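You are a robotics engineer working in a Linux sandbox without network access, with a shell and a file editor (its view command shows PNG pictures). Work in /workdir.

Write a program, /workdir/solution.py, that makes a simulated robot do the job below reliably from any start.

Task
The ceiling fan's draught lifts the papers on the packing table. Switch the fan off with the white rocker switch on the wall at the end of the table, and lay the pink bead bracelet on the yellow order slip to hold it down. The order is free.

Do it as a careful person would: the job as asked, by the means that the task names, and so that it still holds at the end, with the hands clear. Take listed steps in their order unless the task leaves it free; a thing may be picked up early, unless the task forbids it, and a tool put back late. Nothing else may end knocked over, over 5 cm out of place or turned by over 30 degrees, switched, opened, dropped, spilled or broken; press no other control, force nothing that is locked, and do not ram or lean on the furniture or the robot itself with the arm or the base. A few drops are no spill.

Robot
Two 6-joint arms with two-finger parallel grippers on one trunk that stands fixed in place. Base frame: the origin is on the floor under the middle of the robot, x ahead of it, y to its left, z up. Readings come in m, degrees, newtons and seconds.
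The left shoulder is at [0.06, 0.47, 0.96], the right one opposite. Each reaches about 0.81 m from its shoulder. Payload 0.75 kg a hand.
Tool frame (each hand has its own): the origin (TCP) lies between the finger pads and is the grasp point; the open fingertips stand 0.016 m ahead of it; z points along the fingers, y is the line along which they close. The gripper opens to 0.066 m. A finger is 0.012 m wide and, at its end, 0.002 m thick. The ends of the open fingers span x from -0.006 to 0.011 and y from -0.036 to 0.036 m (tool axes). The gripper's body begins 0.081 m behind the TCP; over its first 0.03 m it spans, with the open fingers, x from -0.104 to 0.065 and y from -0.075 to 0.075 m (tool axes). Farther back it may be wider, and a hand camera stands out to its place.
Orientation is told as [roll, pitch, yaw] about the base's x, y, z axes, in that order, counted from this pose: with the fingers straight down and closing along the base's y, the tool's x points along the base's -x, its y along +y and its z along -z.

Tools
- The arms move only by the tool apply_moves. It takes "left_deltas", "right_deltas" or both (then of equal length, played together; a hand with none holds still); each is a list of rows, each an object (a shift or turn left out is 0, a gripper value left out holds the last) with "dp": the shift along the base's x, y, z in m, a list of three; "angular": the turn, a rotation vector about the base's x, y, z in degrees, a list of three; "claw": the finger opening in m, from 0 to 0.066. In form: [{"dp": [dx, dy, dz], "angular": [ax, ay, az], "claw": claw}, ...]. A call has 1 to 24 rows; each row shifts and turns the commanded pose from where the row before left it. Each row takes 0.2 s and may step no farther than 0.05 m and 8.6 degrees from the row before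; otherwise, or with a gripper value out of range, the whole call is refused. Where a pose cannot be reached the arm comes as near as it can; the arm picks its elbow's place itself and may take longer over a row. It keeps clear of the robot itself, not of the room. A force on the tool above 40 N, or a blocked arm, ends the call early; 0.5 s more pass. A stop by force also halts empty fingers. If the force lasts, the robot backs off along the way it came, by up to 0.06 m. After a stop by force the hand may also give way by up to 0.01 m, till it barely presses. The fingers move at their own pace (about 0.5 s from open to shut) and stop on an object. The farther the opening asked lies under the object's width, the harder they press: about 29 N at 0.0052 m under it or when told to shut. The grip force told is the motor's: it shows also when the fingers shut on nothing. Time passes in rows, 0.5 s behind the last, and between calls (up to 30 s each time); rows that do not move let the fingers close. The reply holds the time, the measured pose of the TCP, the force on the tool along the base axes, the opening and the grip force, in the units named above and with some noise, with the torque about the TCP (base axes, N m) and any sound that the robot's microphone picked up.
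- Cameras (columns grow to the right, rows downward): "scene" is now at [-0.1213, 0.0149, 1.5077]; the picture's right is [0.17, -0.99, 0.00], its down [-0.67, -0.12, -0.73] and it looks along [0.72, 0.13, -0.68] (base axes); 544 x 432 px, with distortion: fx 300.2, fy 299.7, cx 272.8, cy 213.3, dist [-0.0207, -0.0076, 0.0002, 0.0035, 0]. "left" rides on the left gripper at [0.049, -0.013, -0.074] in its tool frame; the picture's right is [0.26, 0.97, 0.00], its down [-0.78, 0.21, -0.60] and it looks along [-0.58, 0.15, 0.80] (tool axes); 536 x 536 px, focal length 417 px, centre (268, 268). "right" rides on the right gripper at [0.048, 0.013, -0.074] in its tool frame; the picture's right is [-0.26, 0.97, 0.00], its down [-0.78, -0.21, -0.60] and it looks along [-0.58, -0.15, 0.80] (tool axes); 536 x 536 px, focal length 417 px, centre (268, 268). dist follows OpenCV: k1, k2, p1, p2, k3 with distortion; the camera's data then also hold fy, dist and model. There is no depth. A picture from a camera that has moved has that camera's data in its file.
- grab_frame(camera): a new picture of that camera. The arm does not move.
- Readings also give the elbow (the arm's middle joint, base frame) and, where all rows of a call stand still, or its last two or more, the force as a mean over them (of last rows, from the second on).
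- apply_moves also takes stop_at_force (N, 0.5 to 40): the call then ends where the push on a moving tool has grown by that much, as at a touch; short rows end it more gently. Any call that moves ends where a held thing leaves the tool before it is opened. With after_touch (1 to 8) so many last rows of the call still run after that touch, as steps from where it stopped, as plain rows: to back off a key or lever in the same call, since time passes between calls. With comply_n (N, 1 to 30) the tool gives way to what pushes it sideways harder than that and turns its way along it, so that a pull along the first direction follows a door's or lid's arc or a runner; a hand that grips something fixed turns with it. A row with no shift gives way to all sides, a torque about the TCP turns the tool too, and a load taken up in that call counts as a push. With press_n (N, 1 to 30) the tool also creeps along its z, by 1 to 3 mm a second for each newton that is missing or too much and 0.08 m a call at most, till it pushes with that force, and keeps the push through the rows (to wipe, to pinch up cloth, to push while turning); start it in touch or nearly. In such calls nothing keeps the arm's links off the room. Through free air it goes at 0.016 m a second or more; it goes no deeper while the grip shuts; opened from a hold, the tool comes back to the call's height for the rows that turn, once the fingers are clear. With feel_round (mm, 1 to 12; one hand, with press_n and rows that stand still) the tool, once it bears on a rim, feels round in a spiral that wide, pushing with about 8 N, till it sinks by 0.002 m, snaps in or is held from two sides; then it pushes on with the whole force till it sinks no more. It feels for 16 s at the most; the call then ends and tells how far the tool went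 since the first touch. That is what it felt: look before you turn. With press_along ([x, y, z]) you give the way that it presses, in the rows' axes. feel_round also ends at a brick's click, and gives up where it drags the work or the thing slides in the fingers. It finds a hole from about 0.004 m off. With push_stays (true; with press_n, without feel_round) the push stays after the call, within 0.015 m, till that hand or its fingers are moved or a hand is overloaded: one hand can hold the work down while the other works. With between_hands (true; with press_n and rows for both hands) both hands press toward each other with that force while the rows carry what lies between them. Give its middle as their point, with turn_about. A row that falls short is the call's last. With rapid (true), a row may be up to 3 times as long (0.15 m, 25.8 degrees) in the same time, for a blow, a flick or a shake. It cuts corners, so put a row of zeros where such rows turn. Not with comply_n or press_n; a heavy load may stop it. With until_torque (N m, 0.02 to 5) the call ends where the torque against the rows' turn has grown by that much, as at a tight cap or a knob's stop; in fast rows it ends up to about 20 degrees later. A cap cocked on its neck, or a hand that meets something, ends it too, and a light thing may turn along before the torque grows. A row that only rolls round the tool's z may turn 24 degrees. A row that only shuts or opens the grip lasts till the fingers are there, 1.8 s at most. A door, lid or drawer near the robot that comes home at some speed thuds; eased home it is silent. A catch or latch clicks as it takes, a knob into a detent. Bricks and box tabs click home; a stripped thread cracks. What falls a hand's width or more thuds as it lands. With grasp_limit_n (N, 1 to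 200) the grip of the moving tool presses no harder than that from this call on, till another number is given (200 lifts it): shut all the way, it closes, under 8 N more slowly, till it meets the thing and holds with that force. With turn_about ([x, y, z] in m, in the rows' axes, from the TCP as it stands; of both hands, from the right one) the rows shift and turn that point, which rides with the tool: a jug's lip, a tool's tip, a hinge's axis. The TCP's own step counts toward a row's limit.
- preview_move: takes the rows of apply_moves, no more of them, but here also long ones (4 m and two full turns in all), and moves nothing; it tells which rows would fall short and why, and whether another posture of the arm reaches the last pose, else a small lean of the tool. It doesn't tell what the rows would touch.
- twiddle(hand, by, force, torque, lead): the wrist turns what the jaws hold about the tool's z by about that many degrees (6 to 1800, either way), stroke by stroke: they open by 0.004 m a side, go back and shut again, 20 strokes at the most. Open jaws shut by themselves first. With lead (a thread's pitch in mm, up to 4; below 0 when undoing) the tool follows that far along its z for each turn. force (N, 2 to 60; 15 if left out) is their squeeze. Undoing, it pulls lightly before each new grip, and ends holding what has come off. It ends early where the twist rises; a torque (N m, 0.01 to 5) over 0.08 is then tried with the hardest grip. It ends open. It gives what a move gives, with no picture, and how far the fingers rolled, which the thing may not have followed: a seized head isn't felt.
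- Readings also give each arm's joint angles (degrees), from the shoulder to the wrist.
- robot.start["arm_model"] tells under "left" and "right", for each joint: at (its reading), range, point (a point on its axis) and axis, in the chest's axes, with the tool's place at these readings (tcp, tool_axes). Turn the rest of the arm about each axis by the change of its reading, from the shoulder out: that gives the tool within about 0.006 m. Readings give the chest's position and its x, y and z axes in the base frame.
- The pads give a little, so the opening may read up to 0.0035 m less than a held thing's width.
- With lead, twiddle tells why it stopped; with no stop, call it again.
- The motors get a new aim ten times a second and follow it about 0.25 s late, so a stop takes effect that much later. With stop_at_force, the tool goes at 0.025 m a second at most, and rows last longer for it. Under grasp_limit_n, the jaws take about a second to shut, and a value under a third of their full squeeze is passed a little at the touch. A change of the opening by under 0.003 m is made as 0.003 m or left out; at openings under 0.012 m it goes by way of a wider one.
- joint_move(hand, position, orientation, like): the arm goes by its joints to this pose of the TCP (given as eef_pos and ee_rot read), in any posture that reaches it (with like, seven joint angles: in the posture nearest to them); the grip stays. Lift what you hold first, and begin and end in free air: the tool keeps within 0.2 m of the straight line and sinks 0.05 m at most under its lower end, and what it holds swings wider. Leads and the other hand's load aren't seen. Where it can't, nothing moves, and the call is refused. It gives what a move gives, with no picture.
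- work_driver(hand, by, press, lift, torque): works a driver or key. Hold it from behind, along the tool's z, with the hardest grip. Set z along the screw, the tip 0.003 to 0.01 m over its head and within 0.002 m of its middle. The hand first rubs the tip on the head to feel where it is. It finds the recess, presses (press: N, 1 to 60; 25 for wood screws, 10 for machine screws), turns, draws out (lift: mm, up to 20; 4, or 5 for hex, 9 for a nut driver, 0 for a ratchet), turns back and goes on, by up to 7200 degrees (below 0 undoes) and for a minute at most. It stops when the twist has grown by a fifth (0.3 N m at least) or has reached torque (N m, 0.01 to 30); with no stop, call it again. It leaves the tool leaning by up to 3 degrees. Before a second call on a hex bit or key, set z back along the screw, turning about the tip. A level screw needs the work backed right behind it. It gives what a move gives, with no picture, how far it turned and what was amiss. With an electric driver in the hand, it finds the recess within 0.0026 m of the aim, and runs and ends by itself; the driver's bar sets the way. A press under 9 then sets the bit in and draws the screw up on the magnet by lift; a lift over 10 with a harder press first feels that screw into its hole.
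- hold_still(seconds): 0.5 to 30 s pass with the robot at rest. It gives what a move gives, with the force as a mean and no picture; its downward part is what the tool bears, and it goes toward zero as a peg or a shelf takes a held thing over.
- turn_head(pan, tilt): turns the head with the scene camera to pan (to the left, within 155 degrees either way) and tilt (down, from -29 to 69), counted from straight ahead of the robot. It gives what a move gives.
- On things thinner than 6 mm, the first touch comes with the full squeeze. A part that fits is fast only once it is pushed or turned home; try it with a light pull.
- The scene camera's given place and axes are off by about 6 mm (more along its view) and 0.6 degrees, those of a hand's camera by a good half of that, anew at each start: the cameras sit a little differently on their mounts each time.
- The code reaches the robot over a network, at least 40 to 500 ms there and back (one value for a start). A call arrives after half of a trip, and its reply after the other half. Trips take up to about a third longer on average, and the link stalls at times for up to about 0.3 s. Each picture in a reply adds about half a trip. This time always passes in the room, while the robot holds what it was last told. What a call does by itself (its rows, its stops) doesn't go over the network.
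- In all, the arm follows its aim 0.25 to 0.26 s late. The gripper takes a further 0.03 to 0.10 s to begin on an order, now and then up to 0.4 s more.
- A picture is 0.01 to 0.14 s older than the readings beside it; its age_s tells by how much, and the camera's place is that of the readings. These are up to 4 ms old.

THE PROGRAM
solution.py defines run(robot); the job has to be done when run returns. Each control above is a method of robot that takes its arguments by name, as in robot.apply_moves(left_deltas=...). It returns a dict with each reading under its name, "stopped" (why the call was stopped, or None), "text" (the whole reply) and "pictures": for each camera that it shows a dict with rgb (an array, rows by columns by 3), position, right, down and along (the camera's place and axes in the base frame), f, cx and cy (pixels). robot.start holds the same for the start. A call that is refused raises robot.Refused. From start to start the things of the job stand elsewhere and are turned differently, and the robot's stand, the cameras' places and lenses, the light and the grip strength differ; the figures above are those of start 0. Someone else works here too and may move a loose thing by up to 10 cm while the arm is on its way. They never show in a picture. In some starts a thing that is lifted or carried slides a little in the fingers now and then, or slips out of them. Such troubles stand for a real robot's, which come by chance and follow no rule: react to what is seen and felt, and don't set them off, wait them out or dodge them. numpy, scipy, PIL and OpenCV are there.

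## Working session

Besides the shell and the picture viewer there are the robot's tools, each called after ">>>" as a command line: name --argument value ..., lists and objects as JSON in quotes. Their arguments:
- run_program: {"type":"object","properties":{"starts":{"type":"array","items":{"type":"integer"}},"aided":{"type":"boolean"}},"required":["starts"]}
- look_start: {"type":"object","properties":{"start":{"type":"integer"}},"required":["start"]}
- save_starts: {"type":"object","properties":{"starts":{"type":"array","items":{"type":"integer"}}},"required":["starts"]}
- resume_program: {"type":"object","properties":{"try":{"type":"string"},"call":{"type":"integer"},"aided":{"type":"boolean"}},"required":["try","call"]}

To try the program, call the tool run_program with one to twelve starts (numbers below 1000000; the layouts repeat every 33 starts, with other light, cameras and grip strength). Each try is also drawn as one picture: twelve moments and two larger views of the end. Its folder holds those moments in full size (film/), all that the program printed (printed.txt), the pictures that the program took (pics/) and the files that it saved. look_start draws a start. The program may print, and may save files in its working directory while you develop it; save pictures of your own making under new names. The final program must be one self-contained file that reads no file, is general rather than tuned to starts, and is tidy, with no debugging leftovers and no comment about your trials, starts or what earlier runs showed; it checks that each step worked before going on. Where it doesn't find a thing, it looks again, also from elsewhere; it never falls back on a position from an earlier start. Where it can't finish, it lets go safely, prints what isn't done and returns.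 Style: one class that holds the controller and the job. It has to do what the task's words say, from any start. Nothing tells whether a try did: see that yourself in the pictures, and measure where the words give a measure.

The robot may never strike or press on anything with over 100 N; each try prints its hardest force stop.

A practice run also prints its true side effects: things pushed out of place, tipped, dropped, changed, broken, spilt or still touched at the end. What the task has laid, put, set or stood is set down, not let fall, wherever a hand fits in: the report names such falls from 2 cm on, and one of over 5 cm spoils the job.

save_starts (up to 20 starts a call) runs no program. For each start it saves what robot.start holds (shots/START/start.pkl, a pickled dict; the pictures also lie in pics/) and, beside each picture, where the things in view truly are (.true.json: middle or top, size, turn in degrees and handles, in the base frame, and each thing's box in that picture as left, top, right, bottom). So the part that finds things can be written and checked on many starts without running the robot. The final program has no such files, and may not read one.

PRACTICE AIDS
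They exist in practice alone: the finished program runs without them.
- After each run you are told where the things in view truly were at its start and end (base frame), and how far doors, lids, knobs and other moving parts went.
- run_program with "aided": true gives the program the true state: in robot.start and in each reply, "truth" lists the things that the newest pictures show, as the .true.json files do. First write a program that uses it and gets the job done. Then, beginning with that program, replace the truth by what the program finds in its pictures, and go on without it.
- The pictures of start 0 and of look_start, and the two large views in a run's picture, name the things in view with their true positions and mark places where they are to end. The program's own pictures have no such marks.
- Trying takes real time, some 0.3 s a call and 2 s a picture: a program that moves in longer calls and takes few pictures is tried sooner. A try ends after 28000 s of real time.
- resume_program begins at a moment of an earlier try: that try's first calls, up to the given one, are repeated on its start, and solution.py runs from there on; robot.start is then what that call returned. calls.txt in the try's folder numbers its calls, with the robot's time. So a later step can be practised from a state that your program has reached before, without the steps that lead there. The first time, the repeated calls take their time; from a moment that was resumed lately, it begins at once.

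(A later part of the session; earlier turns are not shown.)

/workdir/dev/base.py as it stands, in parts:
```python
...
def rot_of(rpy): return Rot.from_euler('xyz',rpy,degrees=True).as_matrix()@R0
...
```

View /workdir/dev/m.png

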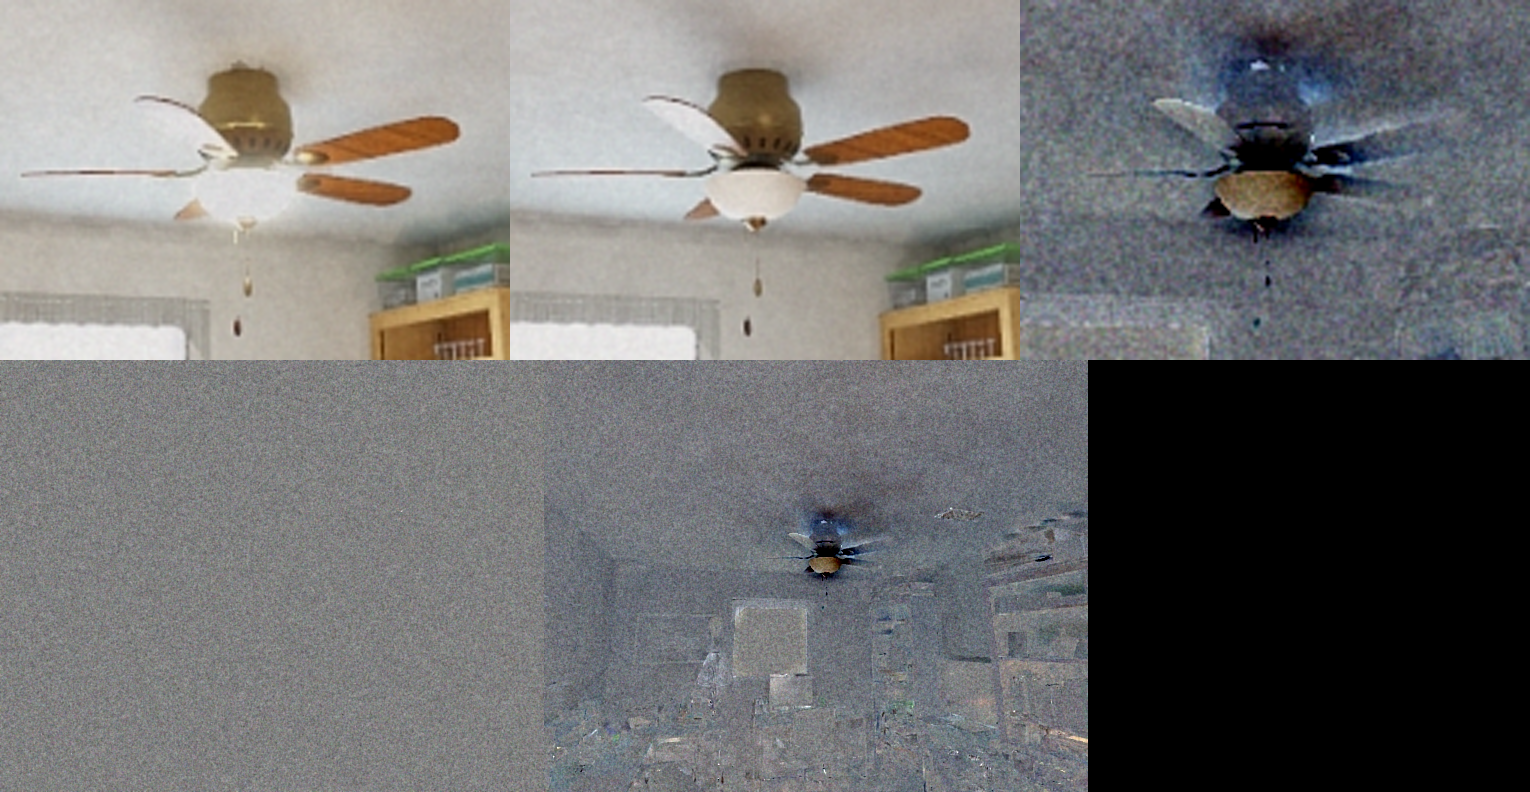

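```bash
cd /workdir && cat > dev/tips.py <<'E'
import sys; sys.path.insert(0,'dev')
from base import *
rows=[]
for s in range(20):
    d=pickle.load(open(f'shots/{s}/start.pkl','rb'))
    p=d['pictures']['right'];R=rot_of(d['right_ee_rot'])
    if s<8: print(s,np.round(R.T@(p['position']-d['right_eef_pos']),4),np.round(R.T@p['along'],3),np.round(R.T@p['right'],3))
    if s<10: rows.append(np.hstack([p['rgb'][190:330,60:200],p['rgb'][120:260,350:490]]))
cv2.imwrite('dev/m.png',np.vstack([np.hstack(rows[:5]),np.hstack(rows[5:])])[:,:,::-1])
from scipy.optimize import least_squares
M=d['arm_model']['right']
def fk(q,M=M):
    R=np.eye(3);t=np.zeros(3)
    for a,p,q0,qq in zip(M['axis'],M['point'],M['at'],q):
        r=Rot.from_rotvec(np.array(a)*np.radians(qq-q0)).as_matrix()
        t=t+R@(np.array(p)-r@np.array(p));R=R@r
    return R@M['tcp']+t+[0,0,.96],R@np.array(M['tool_axes']).T
for r in(.5,.6,.67,.72):
  for lean in(15,25,35):
    o=[]
    for psi in(10,20,40,60):
        p=np.array([.06+r,-.47,.752]);R=rot_of([0,lean,180-psi]);p=p-R[:,2]*.016
        def f(q):
            a,b=fk(q);return np.r_[(a-p)*10,Rot.from_matrix(b@R.T).as_rotvec()]
        z=least_squares(f,[0,45,0,60,0,60,-150])
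        w=np.linalg.norm(p-R[:,2]*.2-[.06,-.47,.96])
        o.append(f'{psi}: w{w:.3f} {np.round(z.x[[1,3,4,5,6]]).astype(int)}'+('!' if z.cost>1e-5 else ''))
    print(r,lean,' | '.join(o))
E
python3 dev/tips.py
```

```text
0 [ 0.0472  0.0128 -0.073 ] [-0.576 -0.154  0.803] [-0.257  0.966  0.001]
1 [ 0.0477  0.0128 -0.0731] [-0.577 -0.152  0.802] [-0.256  0.967 -0.001]
2 [ 0.0475  0.013  -0.0728] [-0.575 -0.153  0.804] [-0.255  0.967  0.001]
3 [ 0.0477  0.0131 -0.0728] [-0.577 -0.153  0.802] [-0.257  0.967 -0.001]
4 [ 0.0476  0.0128 -0.0729] [-0.577 -0.151  0.803] [-0.256  0.967 -0.002]
5 [ 0.0478  0.0126 -0.0729] [-0.576 -0.151  0.803] [-0.254  0.967 -0.   ]
6 [ 0.0476  0.0126 -0.0728] [-0.577 -0.153  0.802] [-0.257  0.966 -0.   ]
7 [ 0.0476  0.013  -0.0731] [-0.576 -0.155  0.802] [-0.256  0.967  0.002]
0.5 15 10: w0.445 [  36   97   -5   32 -165] | 20: w0.448 [  37   96  -10   34 -150] | 40: w0.459 [  38   93  -17   39 -123] | 60: w0.475 [  41   88  -19   46 -102]
0.5 25 10: w0.411 [  34  106  -18   17 -151] | 20: w0.416 [  34  105  -30   20 -129] | 40: w0.434 [  37  100  -37   32 -103] | 60: w0.461 [ 40  92 -35  44 -85]
0.5 35 10: w0.380 [ 33 114 -97   8 -72] | 20: w0.387 [ 34 112 -82  15 -77] | 40: w0.414 [ 37 105 -64  30 -74] | 60: w0.452 [ 41  95 -51  45 -69]
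0.6 15 10: w0.545 [  53   63   -4   49 -167] | 20: w0.548 [  54   62   -7   51 -154] | 40: w0.558 [  56   57  -12   57 -130] | 60: w0.574 [  60   49  -15   65 -110]
0.6 25 10: w0.510 [  48   76  -10   31 -161] | 20: w0.515 [  49   75  -17   35 -144] | 40: w0.533 [  52   68  -26   45 -118] | 60: w0.560 [ 58  56 -27  59 -99]
0.6 35 10: w0.479 [  45   87  -28   15 -143] | 20: w0.486 [  46   84  -41   22 -120] | 40: w0.512 [ 50  76 -45  38 -99] | 60: w0.550 [ 57  61 -41  57 -87]
0.67 15 10: w0.615 [  79   11   -3   73 -169]! | 20: w0.618 [  79   11   -6   73 -158]! | 40: w0.628 [  79   11  -10   74 -136]! | 60: w0.644 [  79   11  -14   74 -115]!
0.67 25 10: w0.580 [  64   45   -7   48 -165] | 20: w0.585 [  65   41  -12   51 -151] | 40: w0.603 [  74   22  -19   66 -129] | 60: w0.629 [  80   11  -23   74 -110]!
0.67 35 10: w0.549 [  57   61  -15   28 -157] | 20: w0.556 [  59   58  -26   33 -138] | 40: w0.581 [  66   44  -34   50 -115] | 60: w0.618 [  82   11  -34   73 -105]!
0.72 15 10: w0.665 [  80   11   -3   60 -169]! | 20: w0.668 [  80   11   -6   60 -158]! | 40: w0.678 [  81   11  -10   60 -136]! | 60: w0.694 [  81   11  -14   61 -115]!
0.72 25 10: w0.630 [  81   11   -5   57 -167]! | 20: w0.635 [  81   11  -10   58 -155]! | 40: w0.653 [  81   11  -18   59 -132]! | 60: w0.679 [  81   11  -23   60 -111]!
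0.72 35 10: w0.599 [  73   28  -10   44 -163] | 20: w0.606 [  82   11  -16   56 -150] | 40: w0.631 [  82   11  -28   57 -126]! | 60: w0.667 [  83   11  -34   60 -106]!
```

View /workdir/dev/m.png

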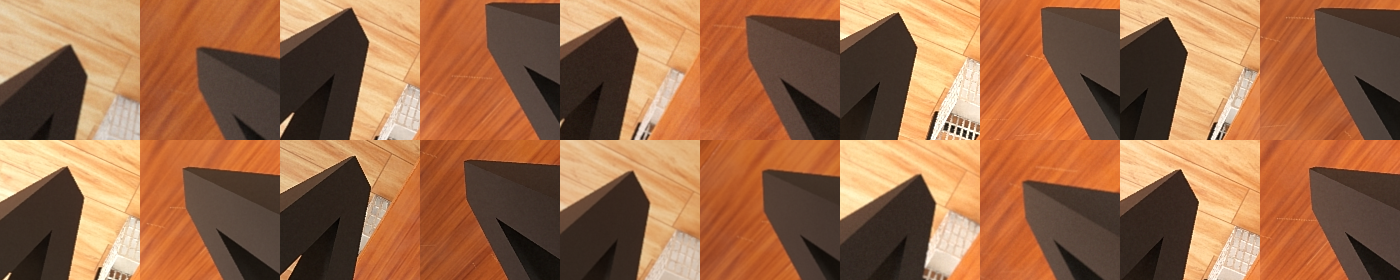

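>>> save_starts --starts '[33,34,35,36,37,38,39,40,41,42,43,44,45,46,47,48,49,50,51,52]'

```text
shots/33: start.pkl, pics/000_scene.true.json, pics/000_right.true.json, pics/000_left.true.json
shots/34: start.pkl, pics/000_scene.true.json, pics/000_right.true.json, pics/000_left.true.json
shots/35: start.pkl, pics/000_scene.true.json, pics/000_right.true.json, pics/000_left.true.json
shots/36: start.pkl, pics/000_scene.true.json, pics/000_right.true.json, pics/000_left.true.json
shots/37: start.pkl, pics/000_scene.true.json, pics/000_right.true.json, pics/000_left.true.json
shots/38: start.pkl, pics/000_scene.true.json, pics/000_right.true.json, pics/000_left.true.json
shots/39: start.pkl, pics/000_scene.true.json, pics/000_right.true.json, pics/000_left.true.json
shots/40: start.pkl, pics/000_scene.true.json, pics/000_right.true.json, pics/000_left.true.json
shots/41: start.pkl, pics/000_scene.true.json, pics/000_right.true.json, pics/000_left.true.json
shots/42: start.pkl, pics/000_scene.true.json, pics/000_right.true.json, pics/000_left.true.json
shots/43: start.pkl, pics/000_scene.true.json, pics/000_right.true.json, pics/000_left.true.json
shots/44: start.pkl, pics/000_scene.true.json, pics/000_right.true.json, pics/000_left.true.json
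shots/45: start.pkl, pics/000_scene.true.json, pics/000_right.true.json, pics/000_left.true.json
shots/46: start.pkl, pics/000_scene.true.json, pics/000_right.true.json, pics/000_left.true.json
shots/47: start.pkl, pics/000_scene.true.json, pics/000_right.true.json, pics/000_left.true.json
shots/48: start.pkl, pics/000_scene.true.json, pics/000_right.true.json, pics/000_left.true.json
shots/49: start.pkl, pics/000_scene.true.json, pics/000_right.true.json, pics/000_left.true.json
shots/50: start.pkl, pics/000_scene.true.json, pics/000_right.true.json, pics/000_left.true.json
shots/51: start.pkl, pics/000_scene.true.json, pics/000_right.true.json, pics/000_left.true.json
shots/52: start.pkl, pics/000_scene.true.json, pics/000_right.true.json, pics/000_left.true.json
```

>>> save_starts --starts '[66,67,68,69,70,71,72,73,74,75,76,77,78,79,80,81,82,83,84,85]'

```text
shots/66: start.pkl, pics/000_scene.true.json, pics/000_right.true.json, pics/000_left.true.json
shots/67: start.pkl, pics/000_scene.true.json, pics/000_right.true.json, pics/000_left.true.json
shots/68: start.pkl, pics/000_scene.true.json, pics/000_right.true.json, pics/000_left.true.json
shots/69: start.pkl, pics/000_scene.true.json, pics/000_right.true.json, pics/000_left.true.json
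shots/70: start.pkl, pics/000_scene.true.json, pics/000_right.true.json, pics/000_left.true.json
shots/71: start.pkl, pics/000_scene.true.json, pics/000_right.true.json, pics/000_left.true.json
shots/72: start.pkl, pics/000_scene.true.json, pics/000_right.true.json, pics/000_left.true.json
shots/73: start.pkl, pics/000_scene.true.json, pics/000_right.true.json, pics/000_left.true.json
shots/74: start.pkl, pics/000_scene.true.json, pics/000_right.true.json, pics/000_left.true.json
shots/75: start.pkl, pics/000_scene.true.json, pics/000_right.true.json, pics/000_left.true.json
shots/76: start.pkl, pics/000_scene.true.json, pics/000_right.true.json, pics/000_left.true.json
shots/77: start.pkl, pics/000_scene.true.json, pics/000_right.true.json, pics/000_left.true.json
shots/78: start.pkl, pics/000_scene.true.json, pics/000_right.true.json, pics/000_left.true.json
shots/79: start.pkl, pics/000_scene.true.json, pics/000_right.true.json, pics/000_left.true.json
shots/80: start.pkl, pics/000_scene.true.json, pics/000_right.true.json, pics/000_left.true.json
shots/81: start.pkl, pics/000_scene.true.json, pics/000_right.true.json, pics/000_left.true.json
shots/82: start.pkl, pics/000_scene.true.json, pics/000_right.true.json, pics/000_left.true.json
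shots/83: start.pkl, pics/000_scene.true.json, pics/000_right.true.json, pics/000_left.true.json
shots/84: start.pkl, pics/000_scene.true.json, pics/000_right.true.json, pics/000_left.true.json
shots/85: start.pkl, pics/000_scene.true.json, pics/000_right.true.json, pics/000_left.true.json
```

```bash
cd /workdir && cat > dev/beads.py <<'E'
import sys; sys.path.insert(0,'dev')
from base import *
from scipy import ndimage as ni
from scipy.optimize import least_squares
L=pickle.load(open('runs/002_start0/log.pkl','rb'))
for tag,c,p,rd,T in L:
    if tag not in('b20','b10'): continue
    im=cv2.GaussianBlur(p['rgb'].astype(np.float32),(0,0),1);r,g,b=im.transpose(2,0,1)+5
    m=(b/g>.9)&(r/g>1.15)&(r>100);m=ni.binary_fill_holes(m)
    dt=ni.gaussian_filter(ni.distance_transform_edt(m),1)
    pk=np.argwhere((dt==ni.maximum_filter(dt,11))&(dt>6)&(dt<20))[:,::-1]
    pk=pk[pk[:,1]<290]
    A=np.c_[p['right'],p['down'],p['along']]
    d=np.c_[(pk-268)/417,np.ones(len(pk))]@A.T
    P=p['position']+d*((.756-p['position'][2])/d[:,2])[:,None]
    B=T['bead bracelet'];print(tag,len(pk),P.mean(0),B['centre'])
    q=(P-P.mean(0))@Rot.from_euler('z',B['yaw'],degrees=True).as_matrix()
    a=np.degrees(np.arctan2(q[:,1]/.035,q[:,0]/.031));o=np.argsort(a)
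    print(np.round(np.c_[q[o,:2]*1000,a[o]],1).T)
E
python3 dev/beads.py
```

```text
b20 0 [nan nan nan] [0.431, -0.056, 0.756]
[]
b10 0 [nan nan nan] [0.431, -0.056, 0.756]
[]/workdir/dev/beads.py:16: RuntimeWarning: Mean of empty slice.
  B=T['bead bracelet'];print(tag,len(pk),P.mean(0),B['centre'])
numpy/_core/_methods.py:136: RuntimeWarning: invalid value encountered in divide
  ret = um.true_divide(
/workdir/dev/beads.py:17: RuntimeWarning: Mean of empty slice.
  q=(P-P.mean(0))@Rot.from_euler('z',B['yaw'],degrees=True).as_matrix()
```

```bash
cd /workdir && sed -i 's/;m=ni.binary_fill_holes(m)/;m=cv2.morphologyEx(m.astype(np.uint8),cv2.MORPH_CLOSE,np.ones((3,3)))>0;lab,n=ni.label(~m);m|=np.bincount(lab.ravel())[lab]<60;print(m.sum(),p["rgb"][145,280],p["rgb"][100,274],p["rgb"][50,100])/; s/dt=ni.gaussian_filter(ni.distance_transform_edt(m),1)/dt=ni.gaussian_filter(ni.distance_transform_edt(m),1)/' dev/beads.py && python3 dev/beads.py
```

```text
15055 [190  91  48] [252 186 204] [226 125  70]
b20 12 [ 0.44132084 -0.0568279   0.756     ] [0.431, -0.056, 0.756]
[[ -27.9  -20.7  -10.7   13.4   22.6   28.9   28.1   20.7   10.4  -13.2
   -22.5  -29. ]
 [ -13.3  -23.1  -29.3  -28.4  -21.2  -11.1   13.    23.5   29.9   27.8
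    21.5   10.7]
 [-157.2 -135.3 -112.4  -62.   -39.7  -18.8   22.2   45.2   68.6  118.1
   139.8  161.9]]
22285 [232 192 205] [209 116  66] [212 127  81]
b10 12 [ 0.43748782 -0.05406263  0.756     ] [0.431, -0.056, 0.756]
[[ -27.2  -20.4   -9.8   13.5   22.9   29.1   27.7   20.3    9.9  -13.5
   -23.3  -29.3]
 [ -13.9  -23.4  -29.7  -28.5  -21.1  -10.7   13.8   23.7   30.1   28.4
    20.8   10.5]
 [-155.7 -134.5 -110.4  -61.9  -39.2  -18.1   23.8   45.9   69.6  118.2
   141.6  162.3]]
```

```bash
cd /workdir && python3 -c "
import cv2,numpy as np
a=cv2.imread('runs/002_start0/pics/023_right.png')[100:300,190:390]
b=cv2.imread('runs/002_start0/pics/025_right.png')[0:300,0:300]
cv2.imwrite('dev/m.png',np.hstack([cv2.resize(a,(600,600),interpolation=cv2.INTER_CUBIC),cv2.resize(b,(600,600),interpolation=cv2.INTER_CUBIC)]))"
```

```text
(no output)
```

View /workdir/dev/m.png

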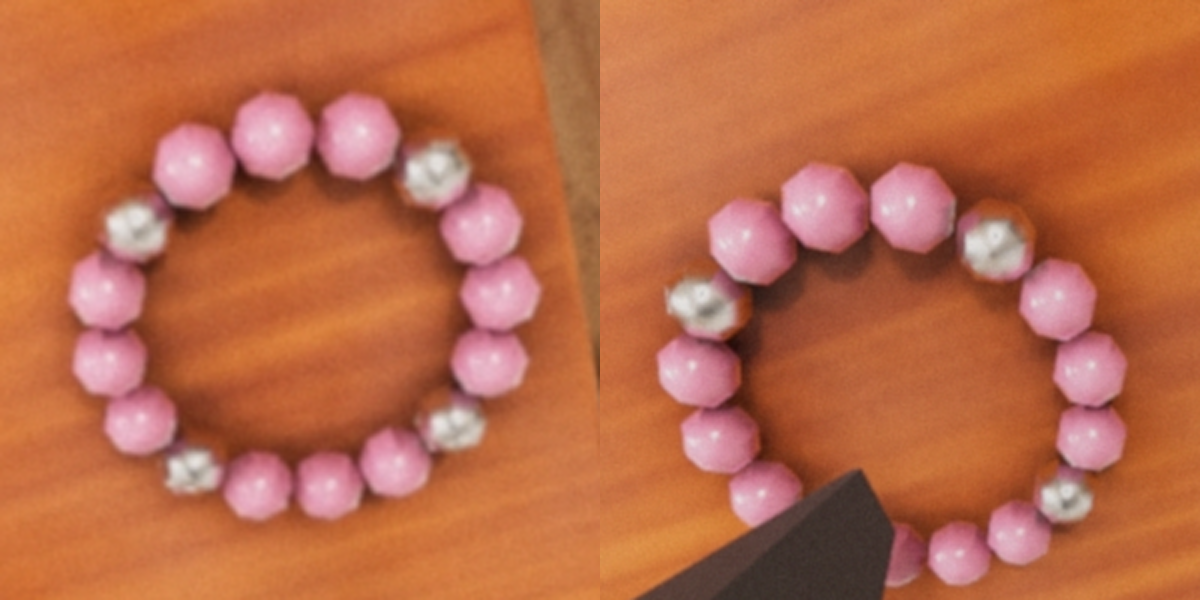

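```bash
cd /workdir && cat > dev/v1.py <<'E'
"""Switch the ceiling fan off and lay the pink bead bracelet on the yellow order slip."""
import cv2
import numpy as np
from scipy import ndimage
from scipy.optimize import least_squares
from scipy.spatial.transform import Rotation

UP = np.array([0.0, 0.0, 1.0])
FINGERS_DOWN = np.diag([-1.0, 1.0, -1.0])

# Sizes of the things (m).
TABLE_HEIGHT = 0.75
RING_RADIUS = 0.031
BEAD_RADIUS = 0.006
PINK_ANGLES = np.radians([22.5 * k for k in range(16) if k % 4])  # every fourth bead is silver
SLIP_SIZE = np.array([0.12, 0.08])
PLATE_SIZE = np.array([0.07, 0.115])
ROCKER_SIZE = np.array([0.033, 0.066])
ROCKER_RISE = 0.004
SCREW_SPACING = 0.09


# ---------------------------------------------------------------- geometry

def unit(v):
    return v / np.linalg.norm(v, axis=-1, keepdims=True)


def heading(angle):
    """Level unit vector(s) at this angle (radians) from the base's x."""
    return np.stack([np.cos(angle), np.sin(angle), np.zeros_like(angle)], axis=-1)


def bearing(v):
    return np.arctan2(v[1], v[0])


def wrapped(angle):
    return (angle + np.pi) % (2 * np.pi) - np.pi


def camera_axes(picture):
    return np.column_stack([picture["right"], picture["down"], picture["along"]])


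def lens(picture):
    f, fy = picture["f"], picture.get("fy") or picture["f"]
    matrix = np.array([[f, 0, picture["cx"]], [0, fy, picture["cy"]], [0, 0, 1.0]])
    dist = picture.get("dist")
    return matrix, np.zeros(5) if dist is None else np.asarray(dist, float)


def project(picture, points):
    """Pixels of base-frame points; points far outside the view land far outside the picture."""
    matrix, (k1, k2, p1, p2, k3) = lens(picture)
    local = (points - picture["position"]) @ camera_axes(picture)
    depth = np.maximum(local[..., 2], 1e-6)
    x, y = np.clip(local[..., 0] / depth, -1.5, 1.5), np.clip(local[..., 1] / depth, -1.5, 1.5)
    r2 = np.minimum(x * x + y * y, 2.5)
    radial = 1 + r2 * (k1 + r2 * (k2 + r2 * k3))
    xd = x * radial + 2 * p1 * x * y + p2 * (r2 + 2 * x * x)
    yd = y * radial + 2 * p2 * x * y + p1 * (r2 + 2 * y * y)
    return np.stack([xd, yd], axis=-1) * np.diag(matrix)[:2] + matrix[:2, 2]


def rays(picture, pixels):
    flat = cv2.undistortPoints(np.asarray(pixels, float).reshape(-1, 1, 2), *lens(picture))[:, 0]
    return unit(np.column_stack([flat, np.ones(len(flat))]) @ camera_axes(picture).T)


def on_level(picture, pixels, height):
    """Where the pixels' rays meet the level plane at this height."""
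    sight = rays(picture, pixels)
    reach = (height - picture["position"][2]) / np.minimum(sight[:, 2], -1e-3)
    return picture["position"] + sight * reach[:, None]


def sample(image, pixels):
    """Image values at an array of pixels, zero outside the image."""
    at = [pixels[..., 1], pixels[..., 0]]
    return ndimage.map_coordinates(image, at, order=1, output=np.float32)


def level_grid(centre, half_width, step):
    offsets = np.arange(-half_width, half_width + step / 2, step)
    x, y = np.meshgrid(offsets, offsets)
    return centre + np.stack([x, y, np.zeros_like(x)], axis=-1)


# ---------------------------------------------------------------- colours

def ramp(value, low, high):
    return np.clip((value - low) / (high - low), 0, 1)


def hues(picture, blur=0.6):
    """Log red/green, log blue/green and brightness; the ratios do not depend on shading."""
    red, green, blue = cv2.split(cv2.GaussianBlur(picture["rgb"].astype(np.float32), (0, 0), blur) + 4)
    return np.log(red / green), np.log(blue / green), np.maximum(red, green)


def pinkness(picture):
    red, blue, bright = hues(picture)
    return ramp(blue, -0.35, 0.0) * ramp(red, 0.08, 0.22) * ramp(bright, 65, 100)


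def yellowness(picture):
    red, blue, bright = hues(picture)
    return ramp(red, 0.5, 0.25) * ramp(blue, -0.35, -0.6) * ramp(bright, 65, 100)


def log_grey(picture):
    return np.log(picture["rgb"].astype(np.float32).mean(axis=2) + 8)


# ---------------------------------------------------------------- things on the table

def find_ring(picture, near, half_width, step=0.002):
    """Middle of the best ring of pink beads on the level of `near`, and its score (0 to 1)."""
    grid = level_grid(near, half_width + 0.05, step)
    pink = sample(pinkness(picture), project(picture, grid))
    border = int(0.05 / step)
    size = len(pink) - 2 * border

    def shifted(radius, angle):
        col, row = np.round(heading(angle)[:2] * radius / step).astype(int) + border
        return pink[row:row + size, col:col + size]

    angles = np.radians(np.arange(0, 360, 12))
    score = np.zeros((size, size), np.float32)
    for angle in angles:
        beside = np.maximum(shifted(RING_RADIUS - 0.014, angle), shifted(RING_RADIUS + 0.014, angle))
        score += (shifted(RING_RADIUS, angle) - beside) / len(angles)
    score = cv2.GaussianBlur(score, (0, 0), 0.7)
    row, col = np.unravel_index(score.argmax(), score.shape)
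    return grid[row + border, col + border], float(score[row, col])


def find_slip(picture):
    """Middle and bearing of the long side of the yellow slip, or None."""
    mask = (yellowness(picture) > 0.5).astype(np.uint8)
    best, least = None, 0.25
    for contour in cv2.findContours(mask, cv2.RETR_EXTERNAL, cv2.CHAIN_APPROX_NONE)[0]:
        if len(contour) < 20:
            continue
        outline = on_level(picture, contour[:, 0], TABLE_HEIGHT)[:, :2].astype(np.float32)
        middle, sides, angle = cv2.minAreaRect(outline)
        if sides[0] < sides[1]:
            sides, angle = sides[::-1], angle + 90
        misfit = np.abs(np.array(sides) / SLIP_SIZE - 1).max()
        if misfit < least and cv2.contourArea(outline) > 0.6 * SLIP_SIZE.prod() and np.hypot(*middle) < 1.1:
            best, least = (np.array([*middle, TABLE_HEIGHT]), np.radians(angle)), misfit
    return best


# ---------------------------------------------------------------- the wall switch

def room_bearing(picture):
    """Bearing (modulo a quarter turn) that most level edges of the room share."""
    grey = cv2.cvtColor(picture["rgb"], cv2.COLOR_RGB2GRAY)
    lines = cv2.createLineSegmentDetector().detect(grey)[0][:, 0]
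    first, last = rays(picture, lines[:, :2]), rays(picture, lines[:, 2:])
    normals = np.cross(first, last)
    length = np.linalg.norm(normals, axis=1)
    beside = sample(cv2.erode(grey, np.ones((7, 7))), (lines[:, :2] + lines[:, 2:]) / 2)
    normals = unit(normals)
    use = (length > 0.04) & (np.abs(normals[:, 2]) > 0.06) & (beside > 70)  # not upright, not the robot
    angles = np.radians(np.arange(0, 180, 0.5))
    miss = heading(angles) @ normals[use].T
    votes = np.exp(-(miss / 0.015) ** 2) @ length[use]
    return angles[votes.reshape(2, -1).sum(axis=0).argmax()]
E
cat > dev/t1.py <<'E'
import sys,os,pickle,json,time; sys.path.insert(0,'dev')
from v1 import *
for s in sorted(map(int,os.listdir('shots'))):
    d=pickle.load(open(f'shots/{s}/start.pkl','rb'));p=d['pictures']['scene']
    T={x['name']:x for x in json.load(open(f'shots/{s}/pics/000_scene.true.json'))['things']}
    t=time.time()
    c,sc=find_ring(p,np.array([.55,-.1,.756]),.4)
    q=dict(p);q['rgb']=p['rgb'].copy();x0,y0,x1,y1=T['bead bracelet']['box'];q['rgb'][y0-2:y1+3,x0-2:x1+3]=p['rgb'][(y0+y1)//2,(x0+x1)//2]
    _,sc2=find_ring(q,np.array([.55,-.1,.756]),.4)
    sl=find_slip(p)
    red,blue,br=hues(p)
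    u=project(p,np.array(T['order slip']['centre'])+[.02,.02,0]).astype(int)
    print(s,np.round((c-T['bead bracelet']['centre'])[:2]*1000),round(sc,2),round(sc2,2),sl and (np.round((sl[0]-T['order slip']['centre'])[:2]*1000).tolist(),round(np.degrees(sl[1]))),'%.2f %.2f %d'%tuple(a[u[1],u[0]] for a in(red,blue,br)),np.degrees(room_bearing(p)).round(1))
E
python3 dev/t1.py
```

```text
0 [-1. 10.] 0.9 0.26 ([-1.0, 12.0], 136) 0.13 -0.83 204 46.0
1 [-10.  13.] 0.83 0.27 ([-13.0, 17.0], 135) 0.13 -0.83 227 45.0
2 [16.  3.] 0.85 0.21 ([17.0, 1.0], 135) 0.10 -0.87 230 45.0
3 [ 4. 11.] 0.77 0.28 ([6.0, 9.0], 135) 0.14 -0.91 232 45.0
4 [17.  3.] 0.81 0.26 ([20.0, 2.0], 136) 0.15 -0.86 209 46.0
5 [ 9. -2.] 0.77 0.27 ([14.0, -3.0], 135) 0.11 -0.92 220 45.5
6 [ 0. -1.] 0.81 0.28 ([-1.0, -0.0], 135) 0.20 -0.89 235 44.5
7 [-3.  1.] 0.76 0.3 ([-2.0, 1.0], 135) 0.18 -0.86 230 45.0
8 [ 6. -9.] 0.86 0.24 ([8.0, -12.0], 134) 0.15 -0.83 215 44.5
9 [-7.  5.] 0.89 0.27 ([-7.0, 5.0], 135) 0.19 -0.77 220 45.5
10 [3. 9.] 0.84 0.25 ([2.0, 12.0], 135) 0.11 -0.91 195 45.5
11 [ 1. -2.] 0.83 0.29 ([3.0, -3.0], 136) 0.17 -0.91 197 45.5
12 [-12.  -1.] 0.88 0.28 ([-11.0, -0.0], 135) 0.37 -0.78 218 46.0
13 [20. -4.] 0.83 0.17 ([25.0, -9.0], 135) 0.10 -0.84 230 45.5
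14 [13. -2.] 0.77 0.23 ([15.0, -6.0], 135) 0.13 -0.85 228 44.5
15 [ 4. -8.] 0.8 0.25 ([8.0, -10.0], 136) 0.13 -0.81 213 46.5
16 [ 4. -7.] 0.79 0.27 ([6.0, -8.0], 134) 0.14 -0.80 225 45.5
17 [  0. -10.] 0.93 0.26 ([-3.0, -12.0], 135) 0.42 -0.80 180 45.0
18 [ 2. -1.] 0.74 0.23 ([3.0, 2.0], 136) 0.14 -0.88 222 46.5
19 [-2. -4.] 0.92 0.26 ([-3.0, -5.0], 135) 0.20 -0.75 237 45.0
33 [ 7. -8.] 0.84 0.24 ([14.0, -9.0], 136) 0.19 -0.89 222 46.0
34 [ 8. -5.] 0.89 0.25 ([13.0, -7.0], 136) 0.13 -0.84 222 45.5
35 [-16.   1.] 0.83 0.25 ([-16.0, 4.0], 136) 0.25 -0.75 245 45.5
36 [10.  3.] 0.93 0.26 ([14.0, 4.0], 135) 0.11 -0.81 207 45.5
37 [-5.  7.] 0.77 0.27 ([-7.0, 7.0], 135) 0.15 -0.83 221 45.0
38 [ 5. -4.] 0.84 0.21 ([7.0, -4.0], 135) 0.12 -0.90 211 45.5
39 [12.  1.] 0.87 0.21 ([15.0, 2.0], 136) 0.07 -0.88 209 46.0
40 [-15.  11.] 0.76 0.3 ([-21.0, 13.0], 135) 0.28 -0.79 229 44.0
41 [-8.  5.] 0.85 0.29 ([-10.0, 7.0], 135) 0.18 -0.79 244 45.5
42 [-1.  1.] 0.87 0.19 ([3.0, -3.0], 135) 0.11 -0.78 185 45.0
43 [7. 1.] 0.76 0.28 ([8.0, 2.0], 136) 0.17 -0.90 222 45.5
44 [-1.  4.] 0.85 0.26 ([2.0, 5.0], 136) 0.16 -0.85 220 45.5
45 [-4.  3.] 0.93 0.2 ([-3.0, 5.0], 135) 0.08 -0.76 219 46.0
46 [-2.  0.] 0.85 0.28 ([-3.0, -1.0], 135) 0.18 -0.75 228 44.5
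47 [ 1. -2.] 0.62 0.23 ([5.0, -4.0], 134) 0.14 -0.85 218 45.5
48 [ 0. -2.] 0.71 0.28 ([-2.0, -3.0], 135) 0.24 -0.81 223 45.5
49 [22.  9.] 0.73 0.25 ([27.0, 4.0], 137) 0.18 -0.82 190 46.0
50 [10.  2.] 0.89 0.2 ([10.0, 3.0], 135) 0.08 -0.81 187 45.5
51 [-4.  1.] 0.88 0.29 ([-5.0, 1.0], 135) 0.17 -0.84 211 45.5
52 [  2. -14.] 0.89 0.19 ([4.0, -16.0], 135) 0.24 -0.76 228 45.0
66 [ 13. -10.] 0.85 0.21 ([22.0, -13.0], 135) 0.11 -0.87 258 45.5
67 [ 2. -5.] 0.74 0.29 ([6.0, -7.0], 135) 0.14 -0.78 223 45.5
68 [-10.   7.] 0.85 0.21 ([-10.0, 12.0], 135) 0.09 -0.82 211 46.0
69 [ 0. -3.] 0.71 0.25 ([-3.0, -2.0], 135) 0.16 -0.85 229 45.0
70 [ 5. -5.] 0.79 0.24 ([6.0, -7.0], 135) 0.12 -0.81 226 45.5
71 [ 3. -4.] 0.87 0.22 ([3.0, -6.0], 134) 0.18 -0.74 234 45.5
72 [18. -1.] 0.73 0.29 ([22.0, 1.0], 136) 0.17 -0.86 241 46.0
73 [-3. -9.] 0.91 0.2 ([-1.0, -9.0], 135) 0.23 -0.70 190 45.5
74 [-4. -3.] 0.8 0.25 ([0.0, -1.0], 136) 0.14 -0.86 236 46.5
75 [-1. -1.] 0.79 0.26 ([-0.0, -1.0], 135) 0.20 -0.76 221 45.5
76 [11.  3.] 0.87 0.19 ([16.0, 2.0], 135) 0.11 -0.85 197 45.0
77 [-1.  0.] 0.91 0.24 ([3.0, 2.0], 135) 0.10 -0.82 209 46.0
78 [  8. -19.] 0.72 0.17 ([14.0, -25.0], 136) 0.23 -0.83 213 45.0
79 [-8. 10.] 0.84 0.32 ([-9.0, 14.0], 135) 0.12 -0.82 216 44.5
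80 [-7. -4.] 0.76 0.3 ([-8.0, -5.0], 134) 0.48 -0.90 184 44.5
81 [  2. -16.] 0.9 0.19 ([7.0, -19.0], 136) 0.25 -0.73 191 45.5
82 [2. 5.] 0.9 0.26 ([4.0, 4.0], 135) 0.12 -0.84 208 45.0
83 [12.  6.] 0.83 0.21 ([18.0, 7.0], 136) 0.11 -0.85 242 46.0
84 [-10.   3.] 0.78 0.28 ([-11.0, 4.0], 136) 0.23 -0.79 231 45.5
85 [ 0. 14.] 0.81 0.24 ([2.0, 16.0], 135) 0.13 -0.89 201 45.5
```

```bash
cd /workdir && cat > dev/t2.py <<'E'
import sys,os,pickle,json,time; sys.path.insert(0,'dev')
from v1 import *
n=heading(np.pi/4);u=np.cross(n,UP)
def rect(p,c,hw=.1,st=.001):
    o=np.arange(-hw,hw+st/2,st);a,b=np.meshgrid(o,o)
    return sample(log_grey(p),project(p,c+a[...,None]*u-b[...,None]*UP))
acc=[];sp=[]
for s in sorted(map(int,os.listdir('shots'))):
    d=pickle.load(open(f'shots/{s}/start.pkl','rb'));p=d['pictures']['scene']
    T={x['name']:x for x in json.load(open(f'shots/{s}/pics/000_scene.true.json'))['things']}
    c=np.array(T['fan wall switch']['centre'])+n*.002
    g=rect(p,c);h=cv2.GaussianBlur(g,(0,0),4)-cv2.GaussianBlur(g,(0,0),1.5)
    pts=[]
    for y in(53,147):
        w=h[y-22:y+22,78:122];i=np.unravel_index(w.argmax(),w.shape);pts.append([i[1]+78,i[0]+y-22])
    pts=np.array(pts)
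    if abs(pts[0,0]-pts[1,0])>3 or not 85<pts[1,1]-pts[0,1]<105: continue
    sp.append(pts[1,1]-pts[0,1]);m=(pts.mean(0)-100)*.001
    g=rect(p,c+m[0]*u-m[1]*UP);acc.append(g-cv2.GaussianBlur(g,(0,0),15))
print(len(sp),np.mean(sp),np.std(sp))
a=np.mean(acc,0)
ims=[a]
L=pickle.load(open('runs/002_start0/log.pkl','rb'))
for tag,c,p,rd,T in L:
    if c=='left' and tag!='sw6':
        g=rect(p,np.array(T['fan wall switch']['centre']));g=np.maximum(g,np.median(g[80:120,80:120])-.4);ims.append((g-np.median(g[80:120,80:120]))/3)
cv2.imwrite('dev/m.png',np.hstack([cv2.resize(np.clip(128+i*1200,0,255).astype(np.uint8),None,fx=2.5,fy=2.5) for i in ims]))
E
python3 dev/t2.py
```

```text
60 91.8 0.9451631252505215
```

View /workdir/dev/m.png

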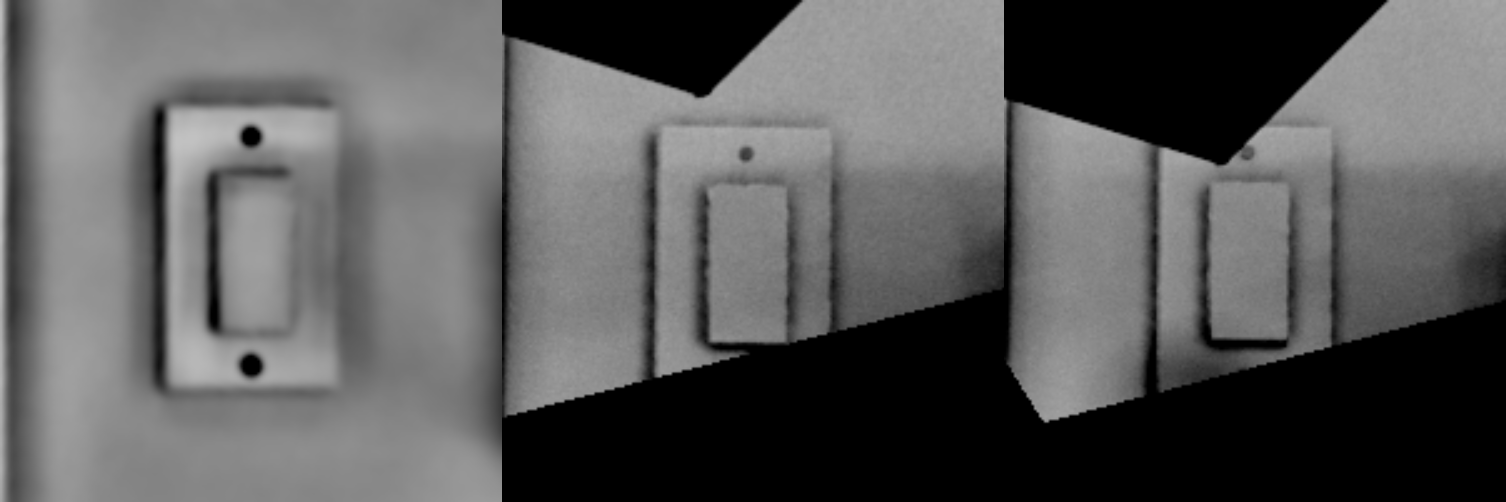

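```bash
cd /workdir && sed -i 's/PLATE_SIZE = .*/PLATE_SIZE = np.array([0.07, 0.114])/; s/ROCKER_SIZE = .*/ROCKER_SIZE = np.array([0.032, 0.064])/; s/SCREW_SPACING = .*/SCREW_SPACING = 0.092/' dev/v1.py && cat >> dev/v1.py <<'E'


def switch_drawing(step):
    """The switch as it looks from the front: two screws and a thin shadow round plate and rocker."""
    x, y = np.meshgrid(*(step * np.arange(-n, n + 1) for n in ((PLATE_SIZE / 2 + 0.018) / step).astype(int)))
    drawing = -2.5 * ramp(np.hypot(x, np.abs(y) - SCREW_SPACING / 2), 0.004, 0.002)
    for width, height in (PLATE_SIZE, ROCKER_SIZE):
        outside = np.maximum(np.abs(x) - width / 2, np.abs(y) - height / 2)
        drawing -= ramp(outside, -step / 2, step / 2) * np.exp(-np.maximum(outside, 0) / 0.004)
    return drawing.astype(np.float32)


def fine_detail(image, seen):
    def smooth(sigma):
        return cv2.GaussianBlur(image * seen, (0, 0), sigma) / (cv2.GaussianBlur(seen, (0, 0), sigma) + 1e-6)

    return (smooth(0.7) - smooth(3.0)) * seen


def find_switch(picture, inward, distances, seen, step=0.002):
    """Middle and score (0 to 1) of the switch on a wall that lies along `inward` from the camera."""
    grey = cv2.GaussianBlur(log_grey(picture), (0, 0), 0.4 * step * picture["f"] / min(distances))
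    drawing = switch_drawing(step)
    drawing = fine_detail(drawing, np.ones_like(drawing))
    across = np.cross(inward, UP)

    def match(middle, half_width):
        flat = level_grid(np.zeros(3), half_width, step)
        grid = middle + flat[..., :1] * across - flat[..., 1:2] * UP
        pixels = project(picture, grid)
        detail = fine_detail(sample(grey, pixels), (sample(seen, pixels) > 0.99).astype(np.float32))
        energy = cv2.matchTemplate(detail ** 2 + 0.002 ** 2, np.ones_like(drawing), cv2.TM_CCORR)
        score = cv2.matchTemplate(detail, drawing, cv2.TM_CCORR) / np.sqrt(energy * (drawing ** 2).sum())
        row, col = np.unravel_index(score.argmax(), score.shape)
        return grid[row + len(drawing) // 2, col + drawing.shape[1] // 2], float(score[row, col])

    eye = picture["position"]
    rough, _ = max((match(eye + inward * d, 0.1 + 0.9 * d) for d in distances), key=lambda found: found[1])
    return max((match(eye + (rough - eye) * scale, 0.1) for scale in np.arange(0.94, 1.065, 0.01)),
               key=lambda found: found[1])


def past_fingers(picture):
    """1 where a hand's camera sees the room, 0 on and beside the black fingers."""
    _, _, bright = hues(picture, 1.5)
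    dark = (bright < 0.55 * np.percentile(bright, 80)).astype(np.uint8)
    dark = cv2.morphologyEx(dark, cv2.MORPH_OPEN, np.ones((9, 9)))
    return 1 - cv2.dilate(dark, np.ones((15, 15))).astype(np.float32)


def fit_outline(picture, image, seen, outline, middle, axes, searches, contrast, firmness=(0.1, 0.1, 0.1)):
    """Pose at which a thing's outline lies on edges where `image` falls outward.

    outline(middle, axes) gives points, tangents and outward directions. Each entry of `searches`
    is one round, which looks that far to both sides. `firmness` resists turns about the given axes.
    Returns the middle, the axes and the share of the outline that lies on an edge.
    """
    eye = picture["position"]

    def pose(change):
        return middle + change[:3] / 1000, axes @ Rotation.from_rotvec(change[3:], degrees=True).as_matrix()

    def misses(change, found, sight):
        points, tangents, _ = outline(*pose(change))
        planes = unit(np.cross(points[found] - eye, tangents[found]))
        return np.concatenate([(planes * sight).sum(axis=1) * picture["f"], change[3:] * firmness, change[:3] * 0.02])

    change = np.zeros(6)
    for search in searches:
        points, _, outward = outline(*pose(change))
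        spacing = np.linalg.norm(points - eye, axis=1).mean() / picture["f"] / 2
        offsets = np.arange(-search, search, spacing)
        pixels = project(picture, points[:, None] + offsets[:, None] * outward[:, None])
        fall = -ndimage.gaussian_filter1d(sample(image, pixels), 2.5, order=1, mode="nearest")
        fall *= ndimage.minimum_filter1d(sample(seen, pixels), 15) > 0.99
        best = fall.argmax(axis=1)
        found = np.flatnonzero(fall.max(axis=1) > contrast / 10)
        if len(found) < 12:
            return middle, axes, 0.0
        sight = rays(picture, pixels[found, best[found]])
        fit = least_squares(misses, change, loss="soft_l1", args=(found, sight), max_nfev=25)
        change = fit.x
    return *pose(change), np.sum(np.abs(fit.fun[:len(found)]) < 2.5) / len(points)
E
cat > dev/t3.py <<'E'
import sys,os,pickle,json,time; sys.path.insert(0,'dev')
from v1 import *
o=[]
for s in sorted(map(int,os.listdir('shots'))):
    d=pickle.load(open(f'shots/{s}/start.pkl','rb'));p=d['pictures']['scene']
    T={x['name']:x for x in json.load(open(f'shots/{s}/pics/000_scene.true.json'))['things']}
    t=time.process_time();b=room_bearing(p);seen=np.ones(p['rgb'].shape[:2],np.float32)
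    D=np.geomspace(.6,1.15,9)
    c,sc=find_switch(p,heading(b),D,seen);t=time.process_time()-t
    _,sc3=find_switch(p,heading(b-np.pi/2),D,seen)
    x0,y0,x1,y1=T['fan wall switch']['box'];seen[y0-15:y1+15,x0-10:x1+10]=0
    _,sc2=find_switch(p,heading(b),D,seen)
    o.append([s,*((c-T['fan wall switch']['centre'])*1000),sc,sc2,sc3,t])
o=np.array(o);np.set_printoptions(precision=2,suppress=True)
print(o.mean(0),o.std(0),o.min(0),o.max(0),sep='\n');print(o[np.argsort(o[:,4])[:5]])
E
python3 dev/t3.py
```

```text
[42.5   5.24  2.8   0.08  0.63  0.35  0.35  0.91]
[27.55  9.06  6.56  8.06  0.06  0.02  0.03  0.06]
[  0.   -18.51 -12.66 -15.82   0.52   0.32   0.31   0.82]
[85.   21.3  14.66 20.9   0.78  0.45  0.42  1.06]
[[ 35.   -10.69   0.95  -5.57   0.52   0.4    0.38   0.86]
 [ 15.    -0.68  -0.22   1.11   0.52   0.34   0.42   0.89]
 [ 16.    11.78  -2.14  -5.16   0.52   0.39   0.34   0.85]
 [ 77.     4.58   7.77  -3.09   0.54   0.36   0.32   0.84]
 [  8.    21.3   -2.32  -1.1    0.54   0.35   0.35   0.89]]
```

```bash
cd /workdir && python3 - <<'E'
s=open('dev/v1.py').read()
a=s.index('def switch_drawing');b=s.index('def fine_detail')
s=s[:a]+'''def switch_parts(step):
    """Front views of the switch's marks: each screw, and the thin shadows round plate and rocker."""
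    x, y = np.meshgrid(*(step * np.arange(-n, n + 1) for n in ((PLATE_SIZE / 2 + 0.018) / step).astype(int)))
    screws = [ramp(np.hypot(x, y - side * SCREW_SPACING / 2), 0.0045, 0.002) for side in (-1, 1)]
    shadows = 0
    for width, height in (PLATE_SIZE, ROCKER_SIZE):
        outside = np.maximum(np.abs(x) - width / 2, np.abs(y) - height / 2)
        shadows += ramp(outside, -step / 2, step / 2) * np.exp(-np.maximum(outside, 0) / 0.004)
    return [-part.astype(np.float32) for part in (*screws, shadows)]


'''+s[b:]
s=s.replace('''    drawing = switch_drawing(step)
    drawing = fine_detail(drawing, np.ones_like(drawing))
''','''    parts = [fine_detail(part, np.ones_like(part)) for part in switch_parts(step)]
    window = np.ones_like(parts[0])
''')
a=s.index('        energy = cv2');b=s.index('    eye = picture["position"]\n    rough')
s=s[:a]+'''        energy = cv2.matchTemplate(detail ** 2 + 0.002 ** 2, window, cv2.TM_CCORR)
        fits = [cv2.matchTemplate(detail, part / np.linalg.norm(part), cv2.TM_CCORR) for part in parts]
        score = np.cbrt(np.maximum(fits, 0).prod(axis=0)) * np.sqrt(len(parts) / energy)
        row, col = np.unravel_index(score.argmax(), score.shape)
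        return grid[row + len(window) // 2, col + window.shape[1] // 2], float(score[row, col])

'''+s[b:]
s=s.replace('''    at = [pixels[..., 1], pixels[..., 0]]
    return ndimage.map_coordinates(image, at, order=1, output=np.float32)
''','''    table = pixels.astype(np.float32).reshape(-1, pixels.shape[-2], 2)
    return cv2.remap(image.astype(np.float32), table, None, cv2.INTER_LINEAR).reshape(pixels.shape[:-1])
''')
open('dev/v1.py','w').write(s)
E
sed -i 's/geomspace(.6,1.15,9)/geomspace(.55,1.2,16)/' dev/t3.py; python3 dev/t3.py
cat > dev/t4.py <<'E'
import sys,os,pickle,json,time; sys.path.insert(0,'dev')
from v1 import *
from base import rot_of
# average finger silhouettes, aligned on the tip corners
acc={0:[],1:[]};C={0:[],1:[]};cams=[]
for s in sorted(map(int,os.listdir('shots'))):
    d=pickle.load(open(f'shots/{s}/start.pkl','rb'));p=d['pictures']['right'];R=rot_of(d['right_ee_rot'])
    cams.append(np.c_[R.T@(p['position']-d['right_eef_pos']),R.T@camera_axes(p)])
    r=cv2.GaussianBlur(p['rgb'][...,0].astype(np.float32),(0,0),1)
    for k,(x0,y0,dv) in enumerate(((70,160,(.5,-1)),(340,80,(-1,-1)))):
        w=r[y0:y0+120,x0:x0+120];th=cv2.threshold(w.astype(np.uint8),0,1,cv2.THRESH_OTSU)[0]
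        lab,n=ndimage.label(cv2.morphologyEx((w<th).astype(np.uint8),cv2.MORPH_OPEN,np.ones((2,2))));big=np.bincount(lab.ravel())[1:].argmax()+1
        q=np.argwhere(lab==big)[:,::-1]+[x0,y0];c=q[(q@dv).argmax()];C[k].append(c)
        acc[k].append(r[c[1]-30:c[1]+120,c[0]-75:c[0]+75])
print([(np.mean(C[k],0),np.std(C[k],0)) for k in C],np.std(np.array(C[0])-C[1],0));print(np.mean(cams,0).round(4).tolist())
cv2.imwrite('dev/m.png',np.hstack([cv2.resize(np.mean(acc[k],0),None,fx=4,fy=4) for k in acc]))
E
python3 dev/t4.py
```

```text
[42.5   7.09  3.87 -0.8   0.65  0.26  0.28  1.49]
[27.55  8.48  6.32  8.16  0.06  0.02  0.04  0.11]
[  0.   -22.57 -13.42 -16.59   0.53   0.22   0.22   1.25]
[85.   24.32 15.71 19.76  0.79  0.32  0.37  1.68]
[[67.   13.35  3.64 -9.99  0.53  0.23  0.34  1.57]
 [19.    9.16 -3.26 -6.32  0.54  0.25  0.32  1.38]
 [47.   10.76  9.17 -5.75  0.54  0.26  0.32  1.58]
 [ 8.   14.54 -5.51  1.33  0.55  0.27  0.35  1.57]
 [16.   21.17  4.65 -9.54  0.56  0.28  0.24  1.44]]
[(array([130.28333333, 215.75      ]), array([9.61438448, 9.64645876])), (array([405.66666667, 146.36666667]), array([10.32257504, 11.99300722]))] [12.15331459  3.64276299]
[[0.0476, -0.256, -0.7757, -0.5768], [0.0128, 0.9667, -0.2055, -0.1526], [-0.0729, -0.0002, -0.5966, 0.8025]][ WARN:0@0.309] global loadsave.cpp:1063 imwrite_ Unsupported depth image for selected encoder is fallbacked to CV_8U.
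```

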